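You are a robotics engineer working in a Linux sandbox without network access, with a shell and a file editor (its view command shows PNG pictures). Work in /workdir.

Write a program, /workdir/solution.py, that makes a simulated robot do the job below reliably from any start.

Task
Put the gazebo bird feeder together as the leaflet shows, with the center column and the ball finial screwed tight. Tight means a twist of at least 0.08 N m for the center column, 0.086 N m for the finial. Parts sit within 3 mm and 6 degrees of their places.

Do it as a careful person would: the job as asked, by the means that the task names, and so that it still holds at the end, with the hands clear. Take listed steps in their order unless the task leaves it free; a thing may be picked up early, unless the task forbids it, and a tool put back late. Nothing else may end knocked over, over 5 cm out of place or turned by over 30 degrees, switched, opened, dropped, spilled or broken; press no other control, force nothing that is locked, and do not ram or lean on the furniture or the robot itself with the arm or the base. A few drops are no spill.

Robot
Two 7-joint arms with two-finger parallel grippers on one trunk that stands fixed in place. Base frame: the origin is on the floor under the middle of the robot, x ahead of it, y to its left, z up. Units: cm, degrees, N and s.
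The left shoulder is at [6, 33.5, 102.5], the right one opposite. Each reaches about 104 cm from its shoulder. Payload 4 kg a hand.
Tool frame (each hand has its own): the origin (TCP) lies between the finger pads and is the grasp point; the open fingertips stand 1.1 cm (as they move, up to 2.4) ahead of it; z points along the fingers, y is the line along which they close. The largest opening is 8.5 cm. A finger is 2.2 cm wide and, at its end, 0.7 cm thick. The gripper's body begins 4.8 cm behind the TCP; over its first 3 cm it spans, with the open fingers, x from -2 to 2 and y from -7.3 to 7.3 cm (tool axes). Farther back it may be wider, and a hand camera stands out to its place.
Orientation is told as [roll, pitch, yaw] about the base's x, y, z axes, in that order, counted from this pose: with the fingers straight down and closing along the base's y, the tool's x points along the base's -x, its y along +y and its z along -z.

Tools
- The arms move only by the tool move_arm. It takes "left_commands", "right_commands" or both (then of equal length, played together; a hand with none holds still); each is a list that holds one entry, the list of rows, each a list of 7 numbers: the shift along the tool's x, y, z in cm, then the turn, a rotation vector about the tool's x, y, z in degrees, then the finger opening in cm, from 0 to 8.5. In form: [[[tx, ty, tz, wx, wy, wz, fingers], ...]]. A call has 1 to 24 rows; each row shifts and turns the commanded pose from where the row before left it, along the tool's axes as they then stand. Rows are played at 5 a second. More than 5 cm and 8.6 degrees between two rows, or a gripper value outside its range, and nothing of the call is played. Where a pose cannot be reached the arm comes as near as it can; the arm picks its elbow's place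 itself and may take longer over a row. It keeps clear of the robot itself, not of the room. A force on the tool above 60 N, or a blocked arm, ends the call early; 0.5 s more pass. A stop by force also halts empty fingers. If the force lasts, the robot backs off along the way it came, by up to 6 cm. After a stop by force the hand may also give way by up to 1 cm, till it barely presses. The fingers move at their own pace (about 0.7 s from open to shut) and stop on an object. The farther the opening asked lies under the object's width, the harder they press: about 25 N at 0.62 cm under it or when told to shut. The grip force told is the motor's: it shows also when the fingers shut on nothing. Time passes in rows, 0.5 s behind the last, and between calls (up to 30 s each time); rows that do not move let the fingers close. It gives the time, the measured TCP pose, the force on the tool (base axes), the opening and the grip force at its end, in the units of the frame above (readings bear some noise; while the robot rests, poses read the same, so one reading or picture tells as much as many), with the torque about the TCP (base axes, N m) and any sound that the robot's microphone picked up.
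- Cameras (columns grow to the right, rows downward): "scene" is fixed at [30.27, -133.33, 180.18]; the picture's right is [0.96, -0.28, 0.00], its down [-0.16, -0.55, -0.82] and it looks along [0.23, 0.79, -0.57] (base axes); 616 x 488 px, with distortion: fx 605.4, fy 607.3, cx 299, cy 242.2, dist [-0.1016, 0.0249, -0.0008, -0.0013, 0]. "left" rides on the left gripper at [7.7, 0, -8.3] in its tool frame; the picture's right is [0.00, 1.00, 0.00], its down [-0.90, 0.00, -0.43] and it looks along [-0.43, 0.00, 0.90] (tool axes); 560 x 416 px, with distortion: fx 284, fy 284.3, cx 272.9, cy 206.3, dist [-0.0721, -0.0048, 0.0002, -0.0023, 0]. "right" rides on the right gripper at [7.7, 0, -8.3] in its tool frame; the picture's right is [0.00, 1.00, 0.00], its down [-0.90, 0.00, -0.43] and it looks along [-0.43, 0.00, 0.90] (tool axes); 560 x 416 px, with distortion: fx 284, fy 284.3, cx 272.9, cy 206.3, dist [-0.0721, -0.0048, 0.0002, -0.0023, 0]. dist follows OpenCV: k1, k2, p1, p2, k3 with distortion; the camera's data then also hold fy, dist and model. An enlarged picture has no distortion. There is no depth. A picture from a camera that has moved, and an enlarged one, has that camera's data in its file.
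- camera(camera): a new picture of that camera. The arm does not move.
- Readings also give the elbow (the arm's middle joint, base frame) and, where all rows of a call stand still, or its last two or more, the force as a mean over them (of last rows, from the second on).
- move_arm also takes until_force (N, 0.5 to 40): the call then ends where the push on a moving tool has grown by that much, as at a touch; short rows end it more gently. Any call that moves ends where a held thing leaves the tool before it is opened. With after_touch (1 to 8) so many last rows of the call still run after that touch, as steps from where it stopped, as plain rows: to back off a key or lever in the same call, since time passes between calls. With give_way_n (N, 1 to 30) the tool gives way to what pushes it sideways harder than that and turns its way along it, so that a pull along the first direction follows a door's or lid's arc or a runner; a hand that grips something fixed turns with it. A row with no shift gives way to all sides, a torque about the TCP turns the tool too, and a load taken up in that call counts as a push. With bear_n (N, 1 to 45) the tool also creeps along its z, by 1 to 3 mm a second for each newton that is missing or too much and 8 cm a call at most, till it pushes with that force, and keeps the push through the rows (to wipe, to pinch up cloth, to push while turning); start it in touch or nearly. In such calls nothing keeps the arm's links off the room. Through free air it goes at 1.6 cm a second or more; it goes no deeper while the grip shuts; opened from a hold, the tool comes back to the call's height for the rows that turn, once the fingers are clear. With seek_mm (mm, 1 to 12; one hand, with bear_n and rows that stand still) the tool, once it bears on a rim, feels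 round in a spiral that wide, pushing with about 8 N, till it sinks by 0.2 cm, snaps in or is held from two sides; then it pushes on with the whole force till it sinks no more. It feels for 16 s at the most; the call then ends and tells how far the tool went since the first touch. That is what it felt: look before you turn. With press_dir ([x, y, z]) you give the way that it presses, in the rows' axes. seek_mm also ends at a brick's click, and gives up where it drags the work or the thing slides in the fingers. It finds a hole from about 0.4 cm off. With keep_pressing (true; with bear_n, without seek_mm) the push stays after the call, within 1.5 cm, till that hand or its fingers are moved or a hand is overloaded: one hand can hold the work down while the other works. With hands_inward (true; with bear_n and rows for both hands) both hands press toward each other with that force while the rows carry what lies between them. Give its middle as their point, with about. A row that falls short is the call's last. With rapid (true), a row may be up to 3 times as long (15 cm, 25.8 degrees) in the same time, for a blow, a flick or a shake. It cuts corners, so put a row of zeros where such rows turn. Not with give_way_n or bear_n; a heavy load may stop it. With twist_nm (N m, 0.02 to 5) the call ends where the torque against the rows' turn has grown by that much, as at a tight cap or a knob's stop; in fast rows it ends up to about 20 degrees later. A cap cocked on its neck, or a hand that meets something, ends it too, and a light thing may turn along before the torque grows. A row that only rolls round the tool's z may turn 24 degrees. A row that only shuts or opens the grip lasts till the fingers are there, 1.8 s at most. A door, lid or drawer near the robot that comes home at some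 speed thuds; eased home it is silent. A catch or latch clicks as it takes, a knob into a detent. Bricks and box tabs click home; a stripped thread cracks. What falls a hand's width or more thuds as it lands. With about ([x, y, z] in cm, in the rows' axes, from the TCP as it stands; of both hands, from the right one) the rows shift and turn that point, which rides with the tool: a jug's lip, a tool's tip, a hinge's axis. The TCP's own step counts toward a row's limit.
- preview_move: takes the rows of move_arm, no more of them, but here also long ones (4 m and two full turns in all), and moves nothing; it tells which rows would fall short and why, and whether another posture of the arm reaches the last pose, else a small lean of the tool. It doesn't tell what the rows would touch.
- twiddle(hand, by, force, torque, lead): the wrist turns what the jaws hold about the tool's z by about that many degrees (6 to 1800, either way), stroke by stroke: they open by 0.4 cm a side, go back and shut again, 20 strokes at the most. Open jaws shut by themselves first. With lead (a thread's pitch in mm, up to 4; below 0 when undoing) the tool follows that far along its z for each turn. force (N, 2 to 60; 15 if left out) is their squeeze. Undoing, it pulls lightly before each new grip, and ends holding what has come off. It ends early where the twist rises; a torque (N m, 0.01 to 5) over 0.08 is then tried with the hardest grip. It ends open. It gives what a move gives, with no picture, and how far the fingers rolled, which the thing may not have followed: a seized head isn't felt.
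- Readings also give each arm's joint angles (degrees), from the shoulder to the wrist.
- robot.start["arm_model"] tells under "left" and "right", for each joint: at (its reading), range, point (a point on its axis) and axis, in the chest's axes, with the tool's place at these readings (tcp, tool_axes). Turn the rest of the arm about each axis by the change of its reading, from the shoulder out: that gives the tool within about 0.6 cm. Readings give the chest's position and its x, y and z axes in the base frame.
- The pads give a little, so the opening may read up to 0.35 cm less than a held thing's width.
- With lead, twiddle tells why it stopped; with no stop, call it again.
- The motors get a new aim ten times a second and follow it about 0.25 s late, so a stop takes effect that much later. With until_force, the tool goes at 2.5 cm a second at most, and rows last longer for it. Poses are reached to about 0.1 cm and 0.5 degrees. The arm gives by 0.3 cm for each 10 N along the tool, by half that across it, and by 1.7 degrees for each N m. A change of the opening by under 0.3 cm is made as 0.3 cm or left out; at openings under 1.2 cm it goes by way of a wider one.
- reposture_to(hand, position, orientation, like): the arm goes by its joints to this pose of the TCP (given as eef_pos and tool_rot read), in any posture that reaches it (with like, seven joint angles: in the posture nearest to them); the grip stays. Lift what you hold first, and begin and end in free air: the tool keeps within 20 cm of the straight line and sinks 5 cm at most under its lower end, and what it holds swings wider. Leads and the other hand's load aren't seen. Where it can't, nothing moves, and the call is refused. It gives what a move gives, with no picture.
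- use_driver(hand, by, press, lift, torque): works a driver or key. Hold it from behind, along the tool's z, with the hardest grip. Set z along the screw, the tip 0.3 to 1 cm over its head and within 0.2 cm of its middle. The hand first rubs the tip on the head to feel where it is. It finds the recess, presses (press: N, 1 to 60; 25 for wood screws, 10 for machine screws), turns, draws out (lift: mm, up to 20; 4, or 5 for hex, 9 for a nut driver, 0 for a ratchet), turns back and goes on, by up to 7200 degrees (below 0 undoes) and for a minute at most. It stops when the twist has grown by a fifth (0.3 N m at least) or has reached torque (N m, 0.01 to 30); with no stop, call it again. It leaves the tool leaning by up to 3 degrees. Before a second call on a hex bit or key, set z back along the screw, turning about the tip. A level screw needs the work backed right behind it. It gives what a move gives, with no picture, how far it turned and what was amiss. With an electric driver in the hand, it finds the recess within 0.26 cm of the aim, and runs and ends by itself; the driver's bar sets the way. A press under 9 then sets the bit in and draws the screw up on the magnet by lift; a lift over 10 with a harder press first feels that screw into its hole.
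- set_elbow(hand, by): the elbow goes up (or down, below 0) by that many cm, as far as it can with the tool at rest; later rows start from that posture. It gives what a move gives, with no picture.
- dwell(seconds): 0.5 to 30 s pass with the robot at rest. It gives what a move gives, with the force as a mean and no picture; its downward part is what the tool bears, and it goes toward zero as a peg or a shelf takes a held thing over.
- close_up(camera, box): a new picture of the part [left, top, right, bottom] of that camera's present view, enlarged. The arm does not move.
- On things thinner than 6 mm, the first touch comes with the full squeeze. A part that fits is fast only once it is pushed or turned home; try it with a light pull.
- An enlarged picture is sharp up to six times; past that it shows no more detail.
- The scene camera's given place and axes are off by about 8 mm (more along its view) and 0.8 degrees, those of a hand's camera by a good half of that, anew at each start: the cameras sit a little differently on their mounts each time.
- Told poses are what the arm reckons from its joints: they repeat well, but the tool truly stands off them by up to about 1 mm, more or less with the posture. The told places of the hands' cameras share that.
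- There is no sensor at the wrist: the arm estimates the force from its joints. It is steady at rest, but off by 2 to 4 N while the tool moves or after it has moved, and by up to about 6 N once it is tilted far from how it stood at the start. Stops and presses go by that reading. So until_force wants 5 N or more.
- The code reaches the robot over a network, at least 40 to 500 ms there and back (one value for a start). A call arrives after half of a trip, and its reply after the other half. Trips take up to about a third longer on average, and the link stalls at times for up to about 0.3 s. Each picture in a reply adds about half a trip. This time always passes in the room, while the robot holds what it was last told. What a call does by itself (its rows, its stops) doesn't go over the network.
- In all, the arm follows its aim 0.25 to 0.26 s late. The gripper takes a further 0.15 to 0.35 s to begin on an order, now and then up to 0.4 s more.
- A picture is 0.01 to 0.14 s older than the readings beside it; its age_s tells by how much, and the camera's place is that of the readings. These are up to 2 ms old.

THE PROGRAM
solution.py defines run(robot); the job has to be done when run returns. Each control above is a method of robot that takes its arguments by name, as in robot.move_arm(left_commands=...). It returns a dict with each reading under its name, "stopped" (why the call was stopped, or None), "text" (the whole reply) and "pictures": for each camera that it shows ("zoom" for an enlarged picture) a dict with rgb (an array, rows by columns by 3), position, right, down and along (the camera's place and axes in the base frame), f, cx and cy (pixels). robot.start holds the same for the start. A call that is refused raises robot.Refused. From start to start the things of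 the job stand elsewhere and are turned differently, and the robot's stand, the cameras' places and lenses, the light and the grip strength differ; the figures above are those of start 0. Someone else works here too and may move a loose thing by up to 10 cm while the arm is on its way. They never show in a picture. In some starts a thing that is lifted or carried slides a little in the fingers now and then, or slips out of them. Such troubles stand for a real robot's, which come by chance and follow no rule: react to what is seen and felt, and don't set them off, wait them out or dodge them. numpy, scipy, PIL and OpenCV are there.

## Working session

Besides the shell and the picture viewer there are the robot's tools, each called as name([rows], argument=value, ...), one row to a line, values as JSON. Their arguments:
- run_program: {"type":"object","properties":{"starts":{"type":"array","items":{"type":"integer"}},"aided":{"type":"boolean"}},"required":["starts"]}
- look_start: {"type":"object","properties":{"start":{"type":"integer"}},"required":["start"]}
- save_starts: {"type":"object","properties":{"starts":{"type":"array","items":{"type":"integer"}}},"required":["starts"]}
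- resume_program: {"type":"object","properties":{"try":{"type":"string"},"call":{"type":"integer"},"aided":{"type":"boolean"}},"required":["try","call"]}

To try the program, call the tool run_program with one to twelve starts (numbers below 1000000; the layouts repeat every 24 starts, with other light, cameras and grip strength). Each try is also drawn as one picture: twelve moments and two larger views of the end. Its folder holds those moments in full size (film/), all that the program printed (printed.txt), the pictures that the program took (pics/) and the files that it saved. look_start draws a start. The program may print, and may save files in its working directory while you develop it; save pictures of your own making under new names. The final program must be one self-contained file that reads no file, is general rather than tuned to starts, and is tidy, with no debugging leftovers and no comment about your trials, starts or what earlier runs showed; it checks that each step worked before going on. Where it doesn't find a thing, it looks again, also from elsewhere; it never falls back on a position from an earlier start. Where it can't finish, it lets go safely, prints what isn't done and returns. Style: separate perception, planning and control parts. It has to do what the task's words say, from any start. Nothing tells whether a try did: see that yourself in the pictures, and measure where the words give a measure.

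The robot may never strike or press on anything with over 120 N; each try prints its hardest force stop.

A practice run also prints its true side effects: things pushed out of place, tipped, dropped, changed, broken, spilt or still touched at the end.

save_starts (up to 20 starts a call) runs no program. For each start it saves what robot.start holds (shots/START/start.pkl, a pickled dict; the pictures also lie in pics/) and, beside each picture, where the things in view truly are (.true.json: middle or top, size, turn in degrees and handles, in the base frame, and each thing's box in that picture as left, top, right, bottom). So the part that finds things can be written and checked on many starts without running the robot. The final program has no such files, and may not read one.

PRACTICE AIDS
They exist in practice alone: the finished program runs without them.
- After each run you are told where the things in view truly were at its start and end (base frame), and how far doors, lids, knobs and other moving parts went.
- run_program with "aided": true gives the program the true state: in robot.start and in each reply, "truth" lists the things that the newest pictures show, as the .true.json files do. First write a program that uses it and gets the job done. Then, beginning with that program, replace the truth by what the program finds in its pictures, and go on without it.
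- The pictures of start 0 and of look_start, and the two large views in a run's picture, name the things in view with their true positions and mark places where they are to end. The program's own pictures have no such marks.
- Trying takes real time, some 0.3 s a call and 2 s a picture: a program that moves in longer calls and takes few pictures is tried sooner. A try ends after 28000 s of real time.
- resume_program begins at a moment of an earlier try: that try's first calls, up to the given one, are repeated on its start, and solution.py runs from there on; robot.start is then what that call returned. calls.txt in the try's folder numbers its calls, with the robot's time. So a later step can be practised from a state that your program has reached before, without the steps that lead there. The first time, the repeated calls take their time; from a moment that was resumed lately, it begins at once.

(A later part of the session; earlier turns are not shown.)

```bash
cd /workdir; ./mk.sh; awk 'length>120' solution.py | wc -l; python3 -m pyflakes solution.py 2>&1 | head; cat src/00_head.py src/10_kit.py
```

```text
2188 solution.py
0
python3.13: No module named pyflakes
"""Assembles the gazebo bird feeder: column, seed tube, railings, posts, eave ring, roof, finial.

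The file has six parts: geometry, the kit's shapes, perception, planning, control, and the job.
Lengths are in cm, angles in degrees, forces in N, all in the robot's base frame unless told otherwise.
"""
import contextlib
import copy
import functools
import itertools
from dataclasses import dataclass

import cv2
import numpy as np
from scipy.optimize import linear_sum_assignment
from scipy.sparse.csgraph import dijkstra
from scipy.spatial import ConvexHull
from scipy.spatial.transform import Rotation

# ======================================================================================================
# Geometry
# ======================================================================================================

X_AXIS, Y_AXIS, UP = np.eye(3)
FINGERS_DOWN = np.diag([1.0, -1.0, -1.0])
DICE = np.random.default_rng(0)


def length(v):
    return np.linalg.norm(v, axis=-1)


def unit(v):
    return v / np.maximum(length(v), 1e-12)[..., None]


def heading(degrees):
    """Level unit vector(s) at that angle from the x axis."""
    a = np.radians(degrees)
    return np.stack([np.cos(a), np.sin(a), np.zeros_like(a)], -1)


def bearing(v):
    return np.degrees(np.arctan2(v[..., 1], v[..., 0]))


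def arccos(x):
    return np.degrees(np.arccos(np.clip(x, -1, 1)))


def wrap(angle, period=360.0):
    return (angle + period / 2) % period - period / 2


def along(axis, amounts):
    return np.multiply.outer(amounts, axis)


def turn(rotvec):
    """Rotation matrices of rotation vectors given in degrees."""
    rotvec = np.array(rotvec, float)
    return Rotation.from_rotvec(rotvec.reshape(-1, 3), degrees=True).as_matrix().reshape(rotvec.shape + (3,))


def turn_of(matrix):
    return Rotation.from_matrix(np.array(matrix)).as_rotvec(degrees=True)


class Frame:
    """A rigid placement, or an array of them: origin p, and axes as the columns of R."""

    def __init__(self, p=(0, 0, 0), R=np.eye(3)):
        p, R = np.asarray(p, float), np.asarray(R, float)
        count = np.broadcast_shapes(p.shape[:-1], R.shape[:-2])
        self.p, self.R = np.broadcast_to(p, count + (3,)), np.broadcast_to(R, count + (3, 3))

    @staticmethod
    def upright(p, yaw=0.0):
        return Frame(p, turn(along(UP, yaw)))

    @staticmethod
    def step(six):
        """The placement reached by a shift and a rotation vector."""
        return Frame(six[..., :3], turn(six[..., 3:]))

    @staticmethod
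    def join(frames):
        return Frame(np.concatenate([f.p.reshape(-1, 3) for f in frames]),
                     np.concatenate([f.R.reshape(-1, 3, 3) for f in frames]))

    def __len__(self):
        return len(self.p)

    def __getitem__(self, index):
        return Frame(self.p[index], self.R[index])

    def __mul__(self, other):
        return Frame(self.p + (self.R @ other.p[..., None])[..., 0], self.R @ other.R)

    def inverse(self):
        return Frame(R=self.R.swapaxes(-1, -2)) * Frame(-self.p)

    def out(self, points):
        """Rows of points, given in this frame, in the outer frame."""
        return points @ self.R.swapaxes(-1, -2) + self.p[..., None, :]

    def into(self, points):
        return (points - self.p[..., None, :]) @ self.R

    def shifted(self, shift):
        return Frame(self.p + shift, self.R)

    def motion(self, six):
        """The motion of the outer frame's points that a step in this frame's axes makes."""
        return self * Frame.step(six) * self.inverse()

    @property
    def z(self):
        return self.R[..., 2]

    @property
    def yaw(self):
        return bearing(self.R[..., 0])


def spin(degrees):
    return Frame(R=turn(along(UP, degrees)))


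def tool_frame(p, azimuth, tilt=0.0, roll=0.0):
    """Tool placement with the camera on the azimuth's side and the fingers tilted toward that side."""
    return Frame(p, turn(along(UP, azimuth)) @ turn(along(X_AXIS, roll)) @ turn(along(-Y_AXIS, tilt)) @ FINGERS_DOWN)


class Shape:
    """A body made of convex pieces, with the edges and outlines that a camera can see of it."""

    EDGE_SPACING = 0.5

    def __init__(self):
        self.pieces = []
        self.corners = np.zeros((0, 3))
        self.creases = np.zeros((0, 2, 3))
        self.rounds = np.zeros((0, 3))
        self.balls = []

    def solid(self, corners):
        self.pieces.append(ConvexHull(corners))
        self.corners = np.vstack([self.corners, corners])
        return self

    def line(self, a, b):
        count = max(1, int(length(b - a) / self.EDGE_SPACING))
        points = a + along(b - a, (np.arange(count) + 0.5) / count)
        self.creases = np.vstack([self.creases, [(p, unit(b - a)) for p in points]])
        return self

    def loop(self, corners):
        for a, b in zip(corners, np.roll(corners, 1, 0)):
            self.line(a, b)
        return self

    def circle(self, centre, radius):
        angles = np.linspace(0, 360, max(8, int(2 * np.pi * radius / self.EDGE_SPACING)), endpoint=False)
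        self.creases = np.vstack([self.creases, np.stack([centre + radius * heading(angles), heading(angles + 90)], 1)])
        return self

    def prism(self, bottom, top):
        for a, b in zip(bottom, top):
            self.line(a, b)
        return self.loop(bottom).loop(top).solid(np.vstack([bottom, top]))

    def cone(self, r0, z0, r1, z1):
        count = max(2, int((z1 - z0) / self.EDGE_SPACING * 1.5))
        t = (np.arange(count) + 0.5) / count
        rounds = np.stack([r0 + (r1 - r0) * t, z0 + (z1 - z0) * t, np.full(count, (r1 - r0) / (z1 - z0))], 1)
        self.rounds = np.vstack([self.rounds, rounds])
        return self.solid(np.vstack([polygon(r0, z0, 12), polygon(r1, z1, 12)]))

    def ball(self, radius, z):
        self.balls.append((radius, z))
        latitudes = np.radians([-67, -22, 22, 67])
        return self.solid(np.vstack([polygon(radius * np.cos(a), z + radius * np.sin(a), 8) for a in latitudes]))

    def planes(self):
        """The pieces' face equations as one array: face, piece, coefficient."""
        faces = [np.unique(piece.equations.round(4), axis=0) for piece in self.pieces]
        most = max(map(len, faces))
        return np.stack([np.resize(f, (most, 4)) for f in faces], 1).astype(np.float32)

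    def skin(self):
        """Points all over the surface, about 1 cm apart."""
        points = [self.corners, self.creases[:, 0]]
        for piece in self.pieces:
            for triangle in piece.points[piece.simplices]:
                n = int(length(triangle - np.roll(triangle, 1, 0)).max() / 0.7) + 1
                shares = [(i, j, n - i - j) for i in range(n + 1) for j in range(n + 1 - i)]
                points.append(np.array(shares) / n @ triangle)
        points = np.vstack(points)
        return points[np.unique((points / 0.9).round(), axis=0, return_index=True)[1]]

    def over_faces(self, points):
        return self.planes[..., :3] @ points.reshape(-1, 3).T.astype(np.float32) + self.planes[..., 3:]

    def distance(self, points):
        """How far the points lie outside, at least; below 0 inside."""
        return self.over_faces(points).max(0).min(0).reshape(points.shape[:-1])

    def hides(self, eye, points, margin):
        """Whether the body, grown by the margin, lies between the eye and each point."""
        a, b = self.over_faces(points) - margin, self.over_faces(eye) - margin
        crossing = a / np.where(a == b, 1e-9, a - b)
        enter = np.where(a > 0, np.where(b > 0, 2, crossing), 0).max(0)
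        leave = np.where(b > 0, crossing, 1).min(0)
        return (enter < np.minimum(leave, 1)).any(0)

    def outline(self, eyes):
        """Points and directions of the edges, and of the round parts' outlines as each of the eyes sees them."""
        eyes = eyes.reshape(-1, 1, 3)
        points, tangents = ([np.broadcast_to(c, (len(eyes),) + c.shape)] for c in self.creases.swapaxes(0, 1))
        r, z, slope = self.rounds.T
        grazing = (r + slope * (eyes[..., 2] - z)) / np.maximum(length(eyes[..., :2]), 1e-6)
        for side in (1, -1):
            outward = heading(bearing(eyes) + side * arccos(grazing))
            points.append(outward * np.where(abs(grazing) < 1, r, 0)[..., None] + along(UP, z))
            tangents.append(unit(outward * slope[:, None] + UP))
        for radius, height in self.balls:
            sight = eyes - UP * height
            u = unit(np.cross(sight, (0.6, 0.64, 0.48)))
            ring = heading(np.arange(0, 360, 12.0))
            outward = ring[:, :1] * u + ring[:, 1:2] * np.cross(unit(sight), u)
            near = np.minimum(radius / length(sight), 0.99)[..., None]
            points.append(UP * height + radius * (near * unit(sight) + np.sqrt(1 - near ** 2) * outward))
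            tangents.append(np.cross(unit(sight), outward))
        return np.concatenate(points, 1), np.concatenate(tangents, 1)


def polygon(radius, z, sides=6):
    return radius * heading(np.arange(sides) * 360 / sides) + UP * z


def rectangle(x0, x1, y0, y1, z):
    return np.array([(x0, y0, z), (x1, y0, z), (x1, y1, z), (x0, y1, z)], float)


def box(x0, x1, y0, y1, z0, z1):
    return rectangle(x0, x1, y0, y1, z0), rectangle(x0, x1, y0, y1, z1)


# ======================================================================================================
# The kit's shapes. A part's origin is the middle of its foot; a hexagon has a corner on its x axis.
# ======================================================================================================

TABLE, TABLE_FRONT = 74.0, 48.0
TABLE_BESIDE_RACKS = 47.0  # the table reaches at least this far to each side from midway between the racks
SIX_WAYS = np.arange(0.0, 360.0, 60.0)
FLOOR = 1.2
POST_SEATS = Frame(polygon(7.2, FLOOR))
RAILING_SEATS = Frame.upright(6.235 * heading(SIX_WAYS + 30) + UP * FLOOR, SIX_WAYS + 120)


def base_shape():
    shape = Shape().prism(polygon(10, 0), polygon(10, FLOOR)).prism(polygon(9.4, FLOOR), polygon(9.4, 2.6))
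    for hole, slot in zip(polygon(7.2, 2.6), RAILING_SEATS):
        shape.circle(hole, 0.85).loop(slot.out(rectangle(-2.36, 2.36, -0.51, 0.51, 2.6 - FLOOR)))
    return shape.circle(UP * 2.6, 2.89)


def column_shape():
    shape = Shape().cone(0.8, 0, 0.8, 18.8).cone(0.8, 18.8, 0.5, 19.3).cone(0.3, 19.3, 0.3, 20.7)
    for z, radius in ((0, 0.8), (18.8, 0.8), (19.3, 0.5), (19.3, 0.3), (20.75, 0.23)):
        shape.circle(UP * z, radius)
    return shape


def tube_shape():
    return Shape().cone(2.8, 0, 2.8, 9.6).circle(UP * 0, 2.8).circle(UP * 9.6, 2.8).circle(UP * 9.6, 2.5)


def railing_shape():
    shape = Shape().prism(*box(-2.3, 2.3, -0.45, 0.45, 0, 5.4))
    for x, y in itertools.product((-1.7, -1.3, -0.7, -0.3, 0.3, 0.7, 1.3, 1.7), (-0.45, 0.45)):
        shape.line(np.array([x, y, 2.05]), np.array([x, y, 4.7]))
    return shape


def post_shape():
    shape = Shape().cone(0.8, 0, 0.8, 9.6).cone(0.45, 9.6, 0.45, 10.3).cone(0.45, 10.3, 0.2, 10.8)
    for z, radius in ((0, 0.8), (9.6, 0.8), (10.3, 0.45), (10.8, 0.2)):
        shape.circle(UP * z, radius)
    return shape


def ring_shape():
    shape = Shape()
    rims = np.array([polygon(radius, z) for radius in (8.8, 5.6) for z in (0, 1.4)])
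    for rim in rims:
        shape.loop(rim)
    for i, hole in enumerate(polygon(7.2, 1.4)):
        shape.solid(rims[:, [i - 1, i]].reshape(-1, 3)).circle(hole, 0.59)
    return shape


def roof_shape():
    shape = Shape().prism(polygon(10.8, 1.3), polygon(2.2, 7.4)).prism(polygon(2.2, 7.4), polygon(2.2, 9.4))
    shape.solid(np.vstack([polygon(10.7, 0.8), polygon(10.7, 1.3)]))
    shape.solid(np.vstack([polygon(5.5, 0), polygon(5.5, 0.8)]))
    return shape.loop(polygon(1.0, 9.4))


def finial_shape():
    shape = Shape().cone(1.8, 0, 1.8, 0.4).cone(1.8, 0.4, 1.05, 1.35).cone(1.05, 1.35, 1.05, 1.8).ball(1.6, 3.1)
    return shape.circle(UP * 0, 1.8).circle(UP * 0.4, 1.8)


def leaflet_shape():
    """A board that stands on its long edge and leans back."""
    sheet = Frame(R=turn(Y_AXIS * -60)).out(np.vstack(box(0.2, 29.9, -21.05, 21.05, 0, -0.1)))
    return Shape().loop(sheet[:4]).solid(sheet)


def lying(height, dip=0.0):
    """Placement over the table of a part on its side, with its top end dipping by that angle."""
    return Frame(UP * height, turn(X_AXIS * (90 + dip)))


@dataclass(eq=False)
class Kind:
    """A sort of thing: its looks, the turn about z that leaves it alike (0: any), and the ways it can rest."""
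    name: str
    shape: Shape
    colour: str
    period: float
    rests: tuple = (Frame(),)
    contents: tuple = ()


BASE = Kind("base", base_shape(), "white", 60)
COLUMN = Kind("center column", column_shape(), "brown", 0, (lying(0.8), Frame()))
TUBE = Kind("seed tube", tube_shape(), "glass", 0, (Frame(), lying(2.8)))
RAILING_ON_END = Frame((-2.7, 0, 2.3), turn(Y_AXIS * 90))
RAILING = Kind("railing", railing_shape(), "green", 180, (lying(0.45), Frame(), RAILING_ON_END))
POST = Kind("post", post_shape(), "white", 0, (lying(0.8), Frame()))
RING = Kind("eave ring", ring_shape(), "white", 60)
ROOF = Kind("roof", roof_shape(), "wood", 60)
FINIAL = Kind("finial", finial_shape(), "white", 0, (lying(1.83, 4.2), Frame()))
LEAFLET = Kind("leaflet", leaflet_shape(), "white", 360)
RAILING_RACK = Kind("railing rack", Shape().prism(*box(-9.7, 9.7, -4.1, 4.1, 0, 2.35)), "wood", 180, contents=tuple(
    (RAILING, Frame((x, y, 0.6))) for x in (-6.2, 0, 6.2) for y in (-2.2, 2.2)))
POST_RACK = Kind("post rack", Shape().prism(*box(-11.2, 6.85, -4.3, 4.3, 0, 2.3)), "wood", 360, contents=(
    (COLUMN, Frame((-8.95, 2.1, 0.6))), *((POST, Frame((x, y, 0.6))) for x in (-4.4, 0, 4.4) for y in (-2.1, 2.1))))


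def centred(kind, rest):
    """The resting placement, shifted so that the thing's middle lies over the origin."""
    return rest.shifted(-rest.out(kind.shape.skin).mean(0) * (1, 1, 0))


def rest_yaws(kind, rest, step):
    """The turns on the table in which a thing resting so looks different. The leaflet faces its reader."""
    if kind is LEAFLET:
        return np.arange(-45, 46, step)
    return np.arange(0, max(kind.period, 1) if rest.z[2] > 0.9 else 360, step)


def headroom(shape, frames):
    return frames.out(shape.corners)[..., 2].min(-1) - TABLE


def grounded(shape, frame):
    """The placement, put on the table if it is just over or under it."""
    gap = headroom(shape, frame)
    return frame.shifted(UP * -gap * (gap < 0.3))


def fingertip(opening):
    """How far the fingertips stand ahead of the TCP."""
    return np.interp(opening, (0, 3, 5.6, 8.5), (2.4, 2.3, 1.95, 1.1))


@functools.cache
def hand_kind(opening):
    """The gripper with its camera and the wrist, in the tool frame."""
    tip, gap = fingertip(opening), opening / 2
    shape = Shape().cone(4.6, -36, 4.6, -20).cone(4.0, -20, 3.8, -9.7)
    shape.solid(np.vstack([rectangle(-1.6, 1.6, -1.7, 1.7, -4.8), rectangle(-1.6, 1.6, -5, 5, -9.7)]))
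    blocks = [(-5.5, -3, -1.7, 1.7, -11.7, -7.8), (6.3, 10.1, -1.7, 1.7, -11.3, -7.8), (3, 7, -1, 1, -12.2, -9.5),
              (3.6, 8.7, -4.7, 4.7, -17, -13.3)]
    linkage = np.array([(1.2, gap, tip - 3.6), (1.2, gap + 1.35, tip - 3.6), (1.4, gap + 3.05, tip - 4.4),
                        (1.5, 6.5 + 0.16 * gap, tip - 9), (1.5, 6, tip - 10.3), (1.95, 0.7 * gap + 1, tip - 5.6),
                        (1.95, 1, -8.5)])
    for side in (1, -1):
        blocks += [(-1.1, 1.1, side * gap, side * (gap + 0.75), tip - 0.6, tip),
                   (-1.1, 1.1, side * gap, side * (gap + 1.35), tip - 3.6, tip - 0.6)]
        shape.solid(np.vstack([linkage * (1, side, 1), linkage * (-1, side, 1)]))
    for block in blocks:
        shape.solid(np.vstack(box(*block)))
    return Kind("hand", shape, "black", 360)


class Thing:
    """A thing in the room. Those that sit in it are its riders and move with it."""

    def __init__(self, kind, frame):
        self.kind, self.frame = kind, frame
        self.riders = [Thing(content, frame * seat) for content, seat in kind.contents]

    @property
    def family(self):
        return [self] + self.riders

    @property
    def skin(self):
        return self.frame.out(self.kind.shape.skin)

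    @property
    def middle(self):
        skin = self.skin
        return (skin.min(0) + skin.max(0)) / 2

    def move(self, motion):
        motion = Frame(motion.p, turn(turn_of(motion.R)))  # keeps rounding errors from building up
        for thing in self.family:
            thing.frame = motion * thing.frame

    def move_to(self, frame):
        self.move(frame * self.frame.inverse())


def families(things):
    return [member for thing in things for member in thing.family]
```

```bash
cd /workdir; cat src/20_perception.py
```

```text
# ======================================================================================================
# Perception: colours tell roughly where a thing lies, its edges tell exactly
# ======================================================================================================

CELL = 0.5
TABLE_GRID = np.moveaxis(np.mgrid[42:118:CELL, -70:70:CELL, TABLE:TABLE + 1][..., 0], 0, -1)
WORK_AREA = TABLE_GRID[12:-32:4, 8:-8:4].reshape(-1, 3)
VIEW_DOUBT = np.full(6, 0.04)
MOUNT_DOUBT = np.array([0.3, 0.3, 0.8, 0.5, 0.5, 0.5])
EDGE_WAYS = 8
DARK = 40


class View:
    """An enlarged picture with its camera's place, and the robot's hands as they stood."""

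    def __init__(self, picture, side, mounts, hands):
        u, _, vt = np.linalg.svd(np.array([picture["right"], picture["down"], picture["along"]]).T)
        self.told = Frame(picture["position"], u @ vt)
        self.side, self.mounts, self.hands = side, mounts, hands
        self.correct(mounts[side])
        self.focal, self.centre = picture["f"], np.array([picture["cx"], picture["cy"]])
        self.rgb = cv2.GaussianBlur(np.asarray(picture["rgb"], np.float32), (0, 0), 0.9)
        self.size = np.array(self.rgb.shape[1::-1])
        self.slopes = np.gradient(np.log(self.rgb + DARK), axis=(1, 0))
        self.grain = max(float(np.median(length(np.hypot(*self.slopes)))), 0.004)
        self.edge_maps = {}

    def correct(self, correction):
        self.correction, self.camera = correction, self.told * Frame.step(correction)

    def project(self, points):
        """Pixels of the points, and the cm that a pixel spans there."""
        local = self.camera.into(points)
        scale = np.maximum(local[..., 2], 1.0) / self.focal
        return local[..., :2] / scale[..., None] + self.centre, scale

    def shows(self, pixels):
        return ((pixels > 3) & (pixels < self.size - 4)).all(-1)

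    def read(self, layers, pixels, layer=0):
        u, v = np.moveaxis(np.clip(pixels.round(), 0, self.size - 1).astype(int), -1, 0)
        return layers[layer, v, u]

    def edge_map(self, slack):
        """For each direction, how clearly an edge runs that way within so many pixels, from 0 to 255."""
        if 0 not in self.edge_maps:
            normals = heading(np.arange(EDGE_WAYS) * 180 / EDGE_WAYS + 90).astype(np.float32)
            across = np.array([length(self.slopes[0] * x + self.slopes[1] * y) for x, y, _ in normals])
            excess = np.maximum(across - 1.8 * np.roll(across, EDGE_WAYS // 2, 0) - self.grain, 0)
            self.edge_maps[0] = (255 * excess / (excess + 2 * self.grain)).round().astype(np.uint8)
        if slack not in self.edge_maps:
            disc = cv2.getStructuringElement(cv2.MORPH_ELLIPSE, (2 * slack + 1, 2 * slack + 1))
            self.edge_maps[slack] = np.array([cv2.GaussianBlur(cv2.dilate(layer, disc), (0, 0), slack * 0.6)
                                              for layer in self.edge_maps[0]])
        return self.edge_maps[slack]

    def edginess(self, points, tangents, slack):
        """How clearly the picture has each of these edges, give or take slack cm."""
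        pixels, scale = self.project(points)
        way = bearing(self.project(points + 0.05 * tangents)[0] - pixels) * EDGE_WAYS / 180
        layers = self.edge_map(int(min(slack / np.median(scale), 20)))
        return self.read(layers, pixels, way.round().astype(int) % EDGE_WAYS) / 255 * self.shows(pixels)

    def nearest_edges(self, points, tangents, reach):
        """For each model edge: the direction across it, how many cm off the picture's edge lies, and how surely."""
        pixels, scale = self.project(points)
        run = unit(self.project(points + 0.05 * tangents)[0] - pixels)
        across = run[:, ::-1] * (-1, 1)
        span = max(reach / np.median(scale), 2.0)
        steps = np.arange(-np.ceil(span) - 2, np.ceil(span) + 3)
        grid = (pixels[:, None] + across[:, None] * steps[:, None]).astype(np.float32)
        profile = np.mean([cv2.remap(self.rgb, grid + (k * run[:, None]).astype(np.float32), None, cv2.INTER_CUBIC,
                                     borderMode=cv2.BORDER_REPLICATE) for k in (-1.5, 0, 1.5)], 0)
        slope = length(profile[:, 2:] - profile[:, :-2]) / 2
        before, peak, after, steps = slope[:, :-2], slope[:, 1:-1], slope[:, 2:], steps[2:-2]
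        contrast = peak / (profile[:, 2:-2].mean(2) + DARK)
        strength = ((peak >= before) & (peak > after)) * np.clip(contrast / self.grain / 4 - 0.35, 0, 1)
        best = np.arange(len(points)), (strength * np.exp(-(steps / span) ** 2)).argmax(1)
        offset = steps[best[1]] + (before - after)[best] / np.minimum((before - 2 * peak + after)[best], -1e-9) / 2
        normal = np.c_[across, -(across * (pixels - self.centre)).sum(1) / self.focal] @ self.camera.R.T
        return normal, offset * scale, strength[best] * self.shows(pixels), np.hypot(0.04, 0.4 * scale)

    def sees(self, points, things):
        return self.shows(self.project(points)[0]) & in_sight(self.camera.p, points, self.hands + things)

    def edges_of(self, members, things):
        """Points and directions of the members' edges that this view can show."""
        outlines = [(m.frame, *m.kind.shape.outline(m.frame.into(self.camera.p))) for m in members]
        points = np.vstack([frame.out(p[0]) for frame, p, _ in outlines])
        tangents = np.vstack([t[0] @ frame.R.T for frame, _, t in outlines])
        seen = self.sees(points, list({*things, *members}))
        seen &= length(np.cross(tangents, unit(points - self.camera.p))) > 0.25
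        return points[seen], tangents[seen]

    def colours(self):
        """For each colour of the kit, how much each pixel has it. The table top is the standard."""
        spots = WORK_AREA[self.sees(WORK_AREA, [])]
        table = self.read(self.rgb[None], self.project(spots)[0]) if len(spots) > 20 else self.rgb.reshape(-1, 3)
        red, green, blue = np.moveaxis(np.log((self.rgb + 4) / (np.percentile(table, 40, 0) + 4)), -1, 0)

        def above(value, low, high):
            return np.clip((value - low) / (high - low), 0, 1)[None].astype(np.float16)

        warm, leafy = above(red - blue, 0.25, 0.5), above(green - np.maximum(red, blue), 0.05, 0.2)
        plain = (1 - warm) * (1 - leafy)
        return {"white": plain * above(green, 0.3, 0.7), "wood": warm * above(red, 0.0, 0.4), "green": leafy,
                "brown": warm * above(-green, -0.4, 0.0),
                "glass": (1 - warm) * above(green - red, 0.02, 0.1) * above(blue - green, -0.2, -0.1)}

    def without(self, things):
        """A copy of the view in which the things' edges are rubbed out and their colours tell nothing."""
        points, tangents = self.edges_of(things, things)
        strokes = self.project(np.stack([points - 0.3 * tangents, points + 0.3 * tangents], 1))[0]
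        kept = cv2.polylines(free_map(self, [])[0], strokes.round().astype(np.int32), False, 0, 3)
        rest = copy.copy(self)
        rest.edge_maps = {0: self.edge_map(0) * kept}
        rest.colours = {colour: np.where(free_map(self, [t for t in things if t.kind.colour == colour]), layer, 0.4)
                        for colour, layer in self.colours.items()}
        return rest


def in_sight(eye, points, things):
    """Which of the points none of the things hides from the eye."""
    seen = np.ones(len(points), bool)
    for thing in things:
        if seen.any():
            start = eye + 2.5 * unit(points[seen] - eye)
            margin = 0.15 if thing.kind.name == "hand" else -0.06
            seen[seen] = ~thing.kind.shape.hides(thing.frame.into(start), thing.frame.into(points[seen]), margin)
    return seen


@dataclass
class Guess:
    """A thing whose placement is in doubt by so much: shifts along, and turns about, the axes."""
    thing: Thing
    axes: Frame
    doubt: tuple

    @staticmethod
    def resting(thing, shift, yaw):
        return Guess(thing, Frame(thing.middle), (shift, shift, 0.03, 0.01, 0.01, yaw))

    @staticmethod
    def held(thing, tool, slide, swing):
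        """Between the pads a thing can slide and swing, and only a ball can roll as well."""
        roll = swing / 2 if thing.kind is FINIAL else 0.12
        return Guess(thing, tool * Frame(UP), (slide, 0.03, slide, roll, swing, roll))


def best_step(members, axes, doubt, views, things):
    """The step, within the doubt, that brings the members' edges into best agreement with the pictures."""
    edges = [(view, *view.edges_of(members, things)) for view in views]
    stride = 1 + sum(len(points) for _, points, _ in edges) // 300
    edges = [(view, points[::stride], tangents[::stride]) for view, points, tangents in edges if len(points)]
    best = np.zeros((1, 6))
    for spread in (1.0, 0.35, 0.12) if edges else ():
        trials = np.vstack([best, best[DICE.integers(len(best), size=700)] + DICE.normal(0, spread, (700, 6))])
        motions = axes.motion(trials * doubt)
        slack = 0.3 * spread * max(doubt[:3])
        scores = np.hstack([view.edginess(motions.out(points), tangents @ motions.R.swapaxes(1, 2), slack)
                            for view, points, tangents in edges]).mean(1) - 0.004 * (trials ** 2).sum(1)
        best = trials[np.argsort(-scores)[:10]]
    return best[0] * doubt


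def search(guess, views, things):
    """Move the guessed thing to the best place within its doubt."""
    guess.thing.move(guess.axes.motion(best_step(guess.thing.family, guess.axes, guess.doubt, views, things)))
    fit([guess], views, things, (0.25, 0.15, 0.1))


def fit(guesses, views, things, reaches=(0.3, 0.2, 0.12, 0.08), free_mounts=False):
    """Lay the guessed things' edges on those in the pictures by robust least squares.

    Each view's place is an unknown too and, with free_mounts, so is how each camera sits on its hand.
    """
    mounts = views[0].mounts
    sides = list(mounts) if free_mounts else []
    doubt = np.array([g.doubt for g in guesses] + [VIEW_DOUBT] * len(views) + [MOUNT_DOUBT] * len(sides))
    state = np.array([np.zeros(6)] * len(guesses) + [view.correction - mounts[view.side] for view in views]
                     + [mounts[side] for side in sides])
    origins = [guess.thing.frame for guess in guesses]

    def effect(axes, points, normals):
        normals = normals @ axes.R
        return np.c_[normals, np.radians(np.cross(axes.into(points), normals))]

    for reach in reaches:
        rows = []
        for (i, guess), (j, view) in itertools.product(enumerate(guesses), enumerate(views, len(guesses))):
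            points, tangents = view.edges_of(guess.thing.family, things)
            if len(points):
                normals, *match = view.nearest_edges(points, tangents, reach)
                effects = np.zeros((len(points),) + state.shape)
                effects[:, i] = effect(guess.axes, points, normals)
                effects[:, j] = -effect(view.camera, points, normals)
                if free_mounts:
                    effects[:, sides.index(view.side) - len(sides)] = effects[:, j]
                rows.append((effects.reshape(len(points), -1), *match))
        if not rows:
            return
        effects, offsets, strength, noise = (np.concatenate(column) for column in zip(*rows))
        change = np.zeros(state.size)
        for tolerance in (reach, reach / 2, reach / 4):
            misfit = (offsets - effects @ change) / np.maximum(tolerance, noise)
            weights = strength / noise ** 2 / (1 + misfit ** 2) ** 2
            change = np.linalg.solve(effects.T * weights @ effects + np.diag(doubt.ravel() ** -2.0),
                                     effects.T @ (weights * offsets) - (state / doubt ** 2).ravel())
        state = state + change.reshape(state.shape)
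        mounts.update(zip(sides, state[len(guesses) + len(views):]))
        for guess, origin, step in zip(guesses, origins, state):
            guess.thing.move_to(guess.axes.motion(step) * origin)
        for view, step in zip(views, state[len(guesses):]):
            view.correct(mounts[view.side] + step)


def support(members, views, things):
    """The share of the members' edges that the pictures bear out, and how many edge points could be seen."""
    found = []
    for view in views:
        points, tangents = view.edges_of(members, things)
        if len(points):
            _, offsets, strength, noise = view.nearest_edges(points, tangents, 0.1)
            aligned = view.edginess(points, tangents, 0.1) > 0.1
            found += list(aligned & (abs(offsets) < 2.2 * noise) & (strength > 0.15))
    return (np.mean(found) if found else 0.0), len(found)


def colour_scores(model, placements, views, things):
    """How well the model, placed each way on each cell of the table, covers its colours and leaves none around."""
    masks = [free_map(view, things) for view in views]

    @functools.cache
    def layer(colour, height):
        total = count = 0
        for view, mask in zip(views, masks):
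            pixels = view.project(TABLE_GRID + UP * height)[0]
            free = view.shows(pixels) * view.read(mask, pixels).astype(np.float32)
            total, count = total + view.read(view.colours[colour], pixels) * free, count + free
        return np.pad(total / (count + 0.3), 50).astype(np.float32)

    skin = model.kind.shape.skin
    outward = unit(skin - skin.mean(0))
    fringe = np.vstack([skin + 1.5 * outward, skin - 1.5 * outward])
    heights = placements[0].out(fringe)[:, 2] - placements[0].out(skin)[:, 2].min()
    probes = [(fringe[(model.kind.shape.distance(fringe) > 0.8) & (abs(heights - 1) < 1.5)], model.kind.colour, -0.7)]
    colours = sorted({member.kind.colour for member in model.family})
    for colour in colours:
        points = np.vstack([m.skin * 0.9 + m.middle * 0.1 if m is model else m.skin * 0.4 + m.middle * 0.6
                            for m in model.family if m.kind.colour == colour])
        points = model.frame.into(points)
        probes.append((points[points[:, 2] < 9] if model.kind is LEAFLET else points, colour, 1 / len(colours)))
    scores = np.zeros((len(placements),) + TABLE_GRID.shape[:2], np.float32)
    for points, colour, weight in probes:
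        for score, placed in zip(scores, placements.out(DICE.permutation(points)[:90])):
            for i, j, height in (placed / (CELL, CELL, 1) + (50, 50, 0)).round().astype(int):
                score += weight / len(placed) * layer(colour, height)[i:i + len(score), j:j + score.shape[1]]
    return scores.reshape(len(placements), -1)


def free_map(view, things):
    """Marks the pixels that neither the hands nor the known things cover."""
    free = np.ones(view.size[::-1], np.uint8)
    for thing in view.hands + things:
        for piece in thing.kind.shape.pieces:
            pixels, scale = view.project(thing.frame.out(piece.points))
            if scale.min() * view.focal > 1.5:
                cv2.fillConvexPoly(free, cv2.convexHull(pixels.round().astype(np.int32)), 0)
    return free[None]


def edge_score(kind, frames, views, slack):
    total = count = 0
    for view in views:
        points, tangents = kind.shape.outline(frames.into(view.camera.p))
        chosen = DICE.permutation(points.shape[1])[:80]
        points, tangents = frames.out(points[:, chosen]), tangents[:, chosen] @ frames.R.swapaxes(1, 2)
        total = total + view.edginess(points, tangents, slack).mean(1)
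        count = count + view.shows(view.project(points)[0]).mean(1)
    return total / (count + 0.3)


def find(thing, views, things):
    """Look all over the table for the thing. Puts it at the likeliest place and gives its support there."""
    kind, findings = thing.kind, []
    widest = max(thing.family, key=lambda member: length(member.kind.shape.corners[:, :2]).max())
    seat = thing.frame.inverse() * widest.frame
    for rest in kind.rests:
        yaws = np.arange(0, 360, 7.5) if thing.riders else rest_yaws(kind, rest, 7.5)
        placements = spin(yaws) * centred(kind, rest)
        colours = colour_scores(widest, placements * seat, views, things)
        way, cell = top = np.unravel_index(np.argsort(-colours, None)[:1500], colours.shape)
        places, colours = TABLE_GRID.reshape(-1, 3)[cell], colours[top]
        frames = placements[way].shifted(places)
        scores = colours + edge_score(widest.kind, frames * seat, views, 0.4)
        for _ in range(4):
            i = scores.argmax()
            thing.move_to(frames[i])
            for view in views:
                view.correct(view.mounts[view.side])
            search(Guess.resting(thing, 1.5 if kind is LEAFLET else 0.6, 5), views, things)
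            share, count = support(thing.family, views, things)
            findings.append((share * count / (count + 20) + colours[i], thing.frame))
            scores[(length(places - places[i]) < 2.5) & (abs(wrap(way - way[i], len(yaws))) < 3)] = -np.inf
    frame = max(findings, key=lambda finding: finding[0])[1]
    return best_of(thing, frame * spin(np.arange(0, 360, kind.period if thing.riders else 360)), views, things)


@functools.cache
def colour_probes(kind):
    """Points just under a part's surface, and as many a little off it."""
    skin = kind.shape.skin
    chosen = DICE.permutation(skin)[:30]
    under = np.array([skin[length(skin - point) < 1.7].mean(0) for point in chosen])
    return np.vstack([under, chosen + 1.2 * unit(chosen - under)])


def likeness(kind, frames, start, views, things, slack):
    """How likely a part that fell from the start lies each way: by colour, edges, free room and nearness."""
    probes, total, count = frames.out(colour_probes(kind)), 0, 0
    for view in views:
        pixels = view.project(probes)[0]
        shown = view.shows(pixels).astype(np.float32)
        total, count = total + view.read(view.colours[kind.colour], pixels) * shown, count + shown
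    (within, around), points = np.split(total / (count + 0.5), 2, 1), np.split(probes, 2, 1)[0]
    buried = points[..., 2] < TABLE
    for thing in things:
        close = (abs(points - thing.middle) < np.ptp(thing.skin, axis=0) / 2).all(-1)
        buried[close] |= thing.kind.shape.distance(thing.frame.into(points[close])) < 0
    colour = (within * ~buried).mean(1) - 0.7 * around.mean(1)
    way = length((points - start.p)[..., :2]).min(1)
    return colour + 2.5 * edge_score(kind, frames, views, slack) - (way / 25) ** 2 + frames.z @ start.z / 10


def tumble(kind, start, shift, swing, views, things):
    """The likeliest placement of a part that fell from the start, straying and turning by about so much."""
    middle, count = Frame(kind.shape.skin.mean(0)), 5000
    agility = np.repeat([1, np.degrees(1.5 / length(middle.into(kind.shape.skin)).max())], 3)
    frames = start * middle.motion(DICE.normal(0, np.repeat([shift, swing], 3), (count, 6)))
    heights = max(headroom(kind.shape, start), 3) * DICE.uniform(0, 1, count) ** 2
    frames = frames.shifted(along(UP, heights - headroom(kind.shape, frames)))
    for spread, kept in np.geomspace((min(swing / 15, 1.2), 200), (0.1, 10), 9):
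        best = frames[np.argsort(-likeness(kind, frames, start, views, things, 0.08 + 0.3 * spread))[:int(kept)]]
        changes = middle.motion(DICE.normal(0, spread * DICE.uniform(0.2, 1.5, (1200, 1)), (1200, 6)) * agility)
        frames = Frame.join([best, best[DICE.integers(len(best), size=1200)] * changes])
    return frames[0]


def find_fallen(thing, start, hints, views, things):
    """Look for a part that fell from the start: at the hinted places, and standing or leaning any way around it.

    Puts it at the likeliest place and gives its support there.
    """
    kind, leftovers, findings = thing.kind, [view.without(things) for view in views], []

    def weigh(bonus):
        share, count = support([thing], leftovers, things)
        score = likeness(kind, thing.frame[None], start, leftovers, things, 0.1)[0]
        findings.append((score + 3 * share * count / (count + 10) + bonus, thing.frame))

    middle = Frame(kind.shape.skin.mean(0) * UP)
    upsets = middle * Frame(R=turn(along(Y_AXIS, np.arange(0, 360, 90 if kind is RAILING else 180)))) * middle.inverse()
    landings = [tumble(kind, start, *spread, leftovers, things) for spread in ((1.5, 5), (2, 25), (4, 120), (10, 120))]
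    for frame in Frame.join([landing * upsets for landing in landings + [thing.frame]]):
        thing.move_to(frame)
        for doubt in ((0.3, 0.3, 0.8, 4, 4, 4), (0.15, 0.15, 0.4, 2, 2, 2)):
            search(Guess(thing, thing.frame * middle, doubt), leftovers, things)
        weigh(0)
    for frame in hints:
        thing.move_to(frame)
        confirm(thing, leftovers, things)
        weigh(0.25)
    thing.move_to(grounded(kind.shape, max(findings, key=lambda finding: finding[0])[1]))
    return best_of(thing, [thing.frame], leftovers, things)


def find_held(thing, tool, views, things):
    """The support for a part in the hand. Where that is weak, it is first looked for swung far between the pads."""
    expected, findings, fair = thing.frame, [(5, thing.frame)], 0.55
    for swing in range(-105, 106, 15) if support([thing], views, things)[0] < fair else ():
        thing.move_to((tool * Frame(UP)).motion(np.r_[0, 0, 0, 0, swing, 0]) * expected)
        search(Guess.held(thing, tool, 0.8, 8), views, things)
        share, count = support([thing], views, things)
        findings.append(((share - fair) * count, thing.frame))
    thing.move_to(max(findings, key=lambda finding: finding[0])[1])
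    return support([thing], views, things)[0]


def calibrate(views):
    """Work out how the cameras sit on the hands, from the kit's larger things as they saw them from several sides."""
    for _ in range(2):
        found = []
        for thing in [Thing(kind, Frame()) for kind in (BASE, RING, ROOF, RAILING_RACK, POST_RACK)]:
            find(thing, views, families(found))
            found.append(thing)
        members = families(found)
        for view in views:
            view.correct(view.correction - best_step(members, view.camera, MOUNT_DOUBT, [view], members))
        for reaches in ((0.6, 0.6, 0.4, 0.3), (0.5, 0.3, 0.2, 0.1, 0.1)):
            fit([Guess.resting(thing, 1, 5) for thing in found], views, members, reaches, free_mounts=True)


def track(guesses, views, things):
    """Update things from new views. Each comes with a narrow guess, and a wide one that counts if clearly better."""
    chosen = []
    for narrow, wide in guesses:
        thing, expected = narrow.thing, narrow.thing.frame
        fit([narrow], views, things)
        unmoved = support(thing.family, views, things)[0]
        search(wide, views, things)
        share, count = support(thing.family, views, things)
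        moved = (share - unmoved) * count > 6 + 0.05 * count
        if not moved:
            thing.move_to(expected)
        chosen.append(wide if moved else narrow)
    fit(chosen, views, things)


def confirm(thing, views, things):
    """The support for the thing's being where it is thought to be."""
    fit([Guess.resting(thing, 0.15, 1)], views, things)
    return support(thing.family, views, things)


def best_of(thing, frames, views, things):
    """Put the thing at the one of these places that the pictures bear out best, and give its support there."""
    findings = []
    for frame in frames:
        thing.move_to(frame)
        share, count = confirm(thing, views, things)
        findings.append((share * count / (count + 5), thing.frame))
    share, frame = max(findings, key=lambda finding: finding[0])
    thing.move_to(frame)
    return share
```

```bash
cd /workdir; cat src/40_control.py
```

```text
# ======================================================================================================
# Control
# ======================================================================================================

READING_ZERO = np.diag([-1.0, 1.0, -1.0])
PICTURE_SIZE = np.array([560, 416])
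LENS_FOCAL, LENS_CENTRE, LENS_BEND = 284.0, (272.9, 206.3), -0.072
WIDE_BOX = (30, 0, 530, 330)
SQUEEZE = 1.0
PACE, CARRYING_PACE = 3.5, 1.4
LONGEST_LEG = 28.0
ALOFT = 120.0
INLAND = (16.0, 0.0, -3.0)


class Mishap(Exception):
    """Something did not go as planned, so that the robot has to look again before it goes on."""


class Rig:
    """The robot with its latest readings."""

    def __init__(self, robot):
        self.robot, self.reading = robot, dict(robot.start)
        self.mounts = {side: np.zeros(6) for side in SIDES}
        self.arms = {side: Arm(self, side) for side in SIDES}

    def call(self, control, **arguments):
        """Use one of the robot's controls. What the hands hold is taken to move with them."""
        before = [(arm, arm.tool) for arm in self.arms.values() if arm.load]
        try:
            reply = getattr(self.robot, control)(**arguments)
        except self.robot.Refused as refusal:
            raise Mishap(f"{control} was refused: {refusal}") from refusal
        self.reading.update(reply)
        for arm, tool in before:
            arm.load.move(arm.tool * tool.inverse())
        return reply


class Arm:
    """One arm with its gripper and camera."""

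    def __init__(self, rig, side):
        self.rig, self.side = rig, side
        self.opening = min(self.width, 8.5)
        self.load = self.grasp = None

    def reading(self, name):
        return np.array(self.rig.reading[f"{self.side}_{name}"], float)

    @property
    def other(self):
        return next(arm for arm in self.rig.arms.values() if arm is not self)

    @property
    def tool(self):
        axes = Rotation.from_euler("xyz", self.reading("tool_rot"), degrees=True).as_matrix() @ READING_ZERO
        return Frame(self.reading("eef_pos"), axes)

    @property
    def width(self):
        return float(self.reading("grip_width"))

    @property
    def joints(self):
        return self.reading("joint angles")

    @property
    def hand(self):
        return Thing(hand_kind(round(min(self.width, 8.5), 1)), self.tool)

    @property
    def limbs(self):
        return limbs(self.side, self.tool, self.reading("elbow"))

    @property
    def load_guesses(self):
        """That the load sits in the fingers as it did, and that it has slid."""
        return Guess.held(self.load, self.tool, 0.06, 0.6), Guess.held(self.load, self.tool, 0.5, 6)

    def look(self, points=None):
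        """A view of the points, or a wide one. Gives None where they lie outside the camera's field."""
        frame = WIDE_BOX
        if points is not None:
            local = (self.tool * CAMERA_ON_TOOL).into(points)
            rays = local[:, :2] / np.maximum(local[:, 2:], 0.55 * length(local[:, :2])[:, None])
            pixels = rays * (1 + LENS_BEND * length(rays)[:, None] ** 2) * LENS_FOCAL + LENS_CENTRE
            pixels = pixels[((pixels > 0) & (pixels < PICTURE_SIZE)).all(1)]
            if len(pixels) < 10:
                return None
            middle, half = (pixels.min(0) + pixels.max(0)) / 2, np.maximum(np.ptp(pixels, axis=0) / 2 + 8, 36)
            frame = (*np.maximum(middle - half, 0), *np.minimum(middle + half, PICTURE_SIZE))
        reply = self.rig.call("close_up", camera=self.side, box=[int(edge) for edge in frame])
        return View(reply["pictures"]["zoom"], self.side, self.rig.mounts, [self.hand, self.other.hand])

    def play(self, tools, **stops):
        """Move as from the first of the tool placements through the others. Gives why it was stopped, or None."""
        steps = tools[:-1].inverse() * tools[1:]
        rows = np.c_[steps.p, turn_of(steps.R), np.full(len(steps), self.opening)]
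        for chunk in np.array_split(rows, -(-len(rows) // 24)):
            reply = self.rig.call("move_arm", **{f"{self.side}_commands": [chunk.tolist()]}, **stops)
            self.check_load()
            if reply["stopped"]:
                return reply["stopped"]
        return None

    def check_load(self):
        if self.load and self.width < self.grasp.width - 0.45:
            name, self.load = self.load.kind.name, None
            raise Mishap(f"the {name} slipped out of the fingers")

    def glide(self, goal, pace=PACE, **stops):
        """Move straight to the goal, at most pace cm a row, starting and ending gently."""
        start = self.tool
        rows = max(length(goal.p - start.p) / pace, length(turn_of(goal.R @ start.R.T)) / min(8.0, 4 * pace))
        ramp = [] if stops or rows < 1 else [0.3, 0.7]
        shares = np.cumsum([0.0] + ramp + [1.0] * int(np.ceil(max(rows - len(ramp), 0.1))) + ramp[::-1])
        return self.play(between(start, goal, shares / shares[-1]), **stops)

    def feel(self, goal, force=10, pace=0.5):
        """Move straight to the goal until something resists. Tells whether the hand got there."""
        self.glide(goal, pace, until_force=force)
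        return length(self.tool.p - goal.p) < 0.35

    def travel(self, goal, things):
        """Go to the goal by a way that is clear of the things and of the other hand."""
        things = [thing for thing in things if thing is not self.load] + [self.other.hand]
        for _ in range(3):
            if effort(self.tool, goal) < 1.0:
                return
            hand = hand_kind(round(min(max(self.width, self.opening), 8.5), 1)).shape
            route = Trip(self.side, self.tool, goal, hand, self.load, things, self.other.limbs).plan()
            if route is None:
                raise Mishap(f"the {self.side} hand has no clear way")
            if not self.follow(route):
                self.reposture()
        if effort(self.tool, goal) > 1.5:
            raise Mishap(f"the {self.side} hand fell short")

    def follow(self, route):
        """Go along the route in short legs, between which the elbow is kept up. Tells whether the hand got through."""
        for corner in route:
            for station in between(self.tool, corner, int(effort(self.tool, corner) / LONGEST_LEG) + 1):
                self.raise_elbow(tolerance=35)
                if self.glide(station, CARRYING_PACE if self.load else PACE):
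                    raise Mishap(f"the {self.side} hand was stopped on its way")
                if effort(self.tool, station) > 1.5:
                    return False
        return True

    def rise(self):
        """Go straight up, above everything on the table if the arm reaches that high."""
        tools = self.tool.shifted(along(UP, np.arange(parked(self.side).p[2] - self.tool.p[2], 0, -2)))
        tools = tools[posture(self.side, tools)[1] < 70]
        if len(tools):
            self.glide(tools[0], 2.0)

    def reposture(self):
        """Rise, swing the whole arm higher still about its shoulder, and go by the joints to the parked posture."""
        self.rise()
        pivot = shoulder(self.side)
        swings = along(unit(np.cross(self.tool.p - pivot, UP)), np.linspace(0, max(ALOFT - self.tool.p[2], 0), 20))
        self.play(Frame(pivot, turn(swings)) * self.tool.shifted(-pivot))
        for joints in np.linspace(self.joints, posture(self.side, parked(self.side))[0], 7)[1:]:
            goal = reached_by(self.side, joints)
            angles = Rotation.from_matrix(goal.R @ READING_ZERO).as_euler("xyz", degrees=True)
            self.rig.call("reposture_to", hand=self.side, position=goal.p.tolist(), orientation=angles.tolist(),
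                          like=joints.tolist())
            self.check_load()

    def raise_elbow(self, tolerance=20):
        if abs(self.joints[ELBOW_SWIVEL]) > tolerance:
            self.rig.call("set_elbow", hand=self.side, by=30)

    def park(self, things):
        """Go out of the other hand's way. A load waits well over the table."""
        self.travel(parked(self.side).shifted(INLAND if self.load else 0), things)
        if not self.load:
            self.set_fingers(8.5)
        self.raise_elbow()
        if abs(self.joints - posture(self.side, self.tool)[0]).max() > 45:
            self.reposture()

    def set_fingers(self, opening):
        if opening != self.opening or abs(self.width - opening) > 0.3:
            self.opening = opening
            self.play(spin(np.zeros(2)))

    def close_in(self, goal, grasp):
        """Bring the open fingers around a part, the last bit in short moves that make up for the arm's lag."""
        self.grasp = grasp
        for short in (2.5, 0.6, 0):
            station = goal * Frame(UP * -short)
            if not (self.feel(station) or self.feel(station)):
                raise Mishap(f"the {self.side} hand's fingers met something")

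    def grip(self):
        """Close on a part and tell whether it is there, as wide as it should be."""
        width = self.grasp.width
        self.set_fingers(round(width - SQUEEZE, 2) if width > 2 else 0.0)
        return -0.45 < self.width - width < 0.3

    def let_go(self):
        self.load = None
        self.set_fingers(self.grasp.opening)

    def leave(self):
        """Let go, and draw the hand back along its fingers."""
        self.let_go()
        self.glide(self.tool * STAND_OFF, 1.2)
        self.grasp = None

    def wind(self, axis, hold, sweep, strokes):
        """Turn what stands between the fingers clockwise about the upright axis, stroke by stroke, bearing down on it.

        Gives the mean torque about that axis at the ends of the strokes.
        """
        forth, torques = axis * spin(np.linspace(0, -sweep, int(sweep / 7.5) + 1)) * hold, []
        for _ in range(strokes):
            self.play(Frame.join([self.tool, forth[::-1]]))
            if length(self.tool.p - forth[0].p) > 0.2:
                self.glide(forth[0])
            ready = effort(self.tool, forth[0]) < 1.5 and self.grip()
            if not ready or self.play(Frame.join([forth[0], forth[1:].shifted(UP * -0.2)])):
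                raise Mishap("a stroke of the screwing failed")
            torques.append(self.reading("wrist_torque")[2])
            self.let_go()
        return np.mean(torques)
```

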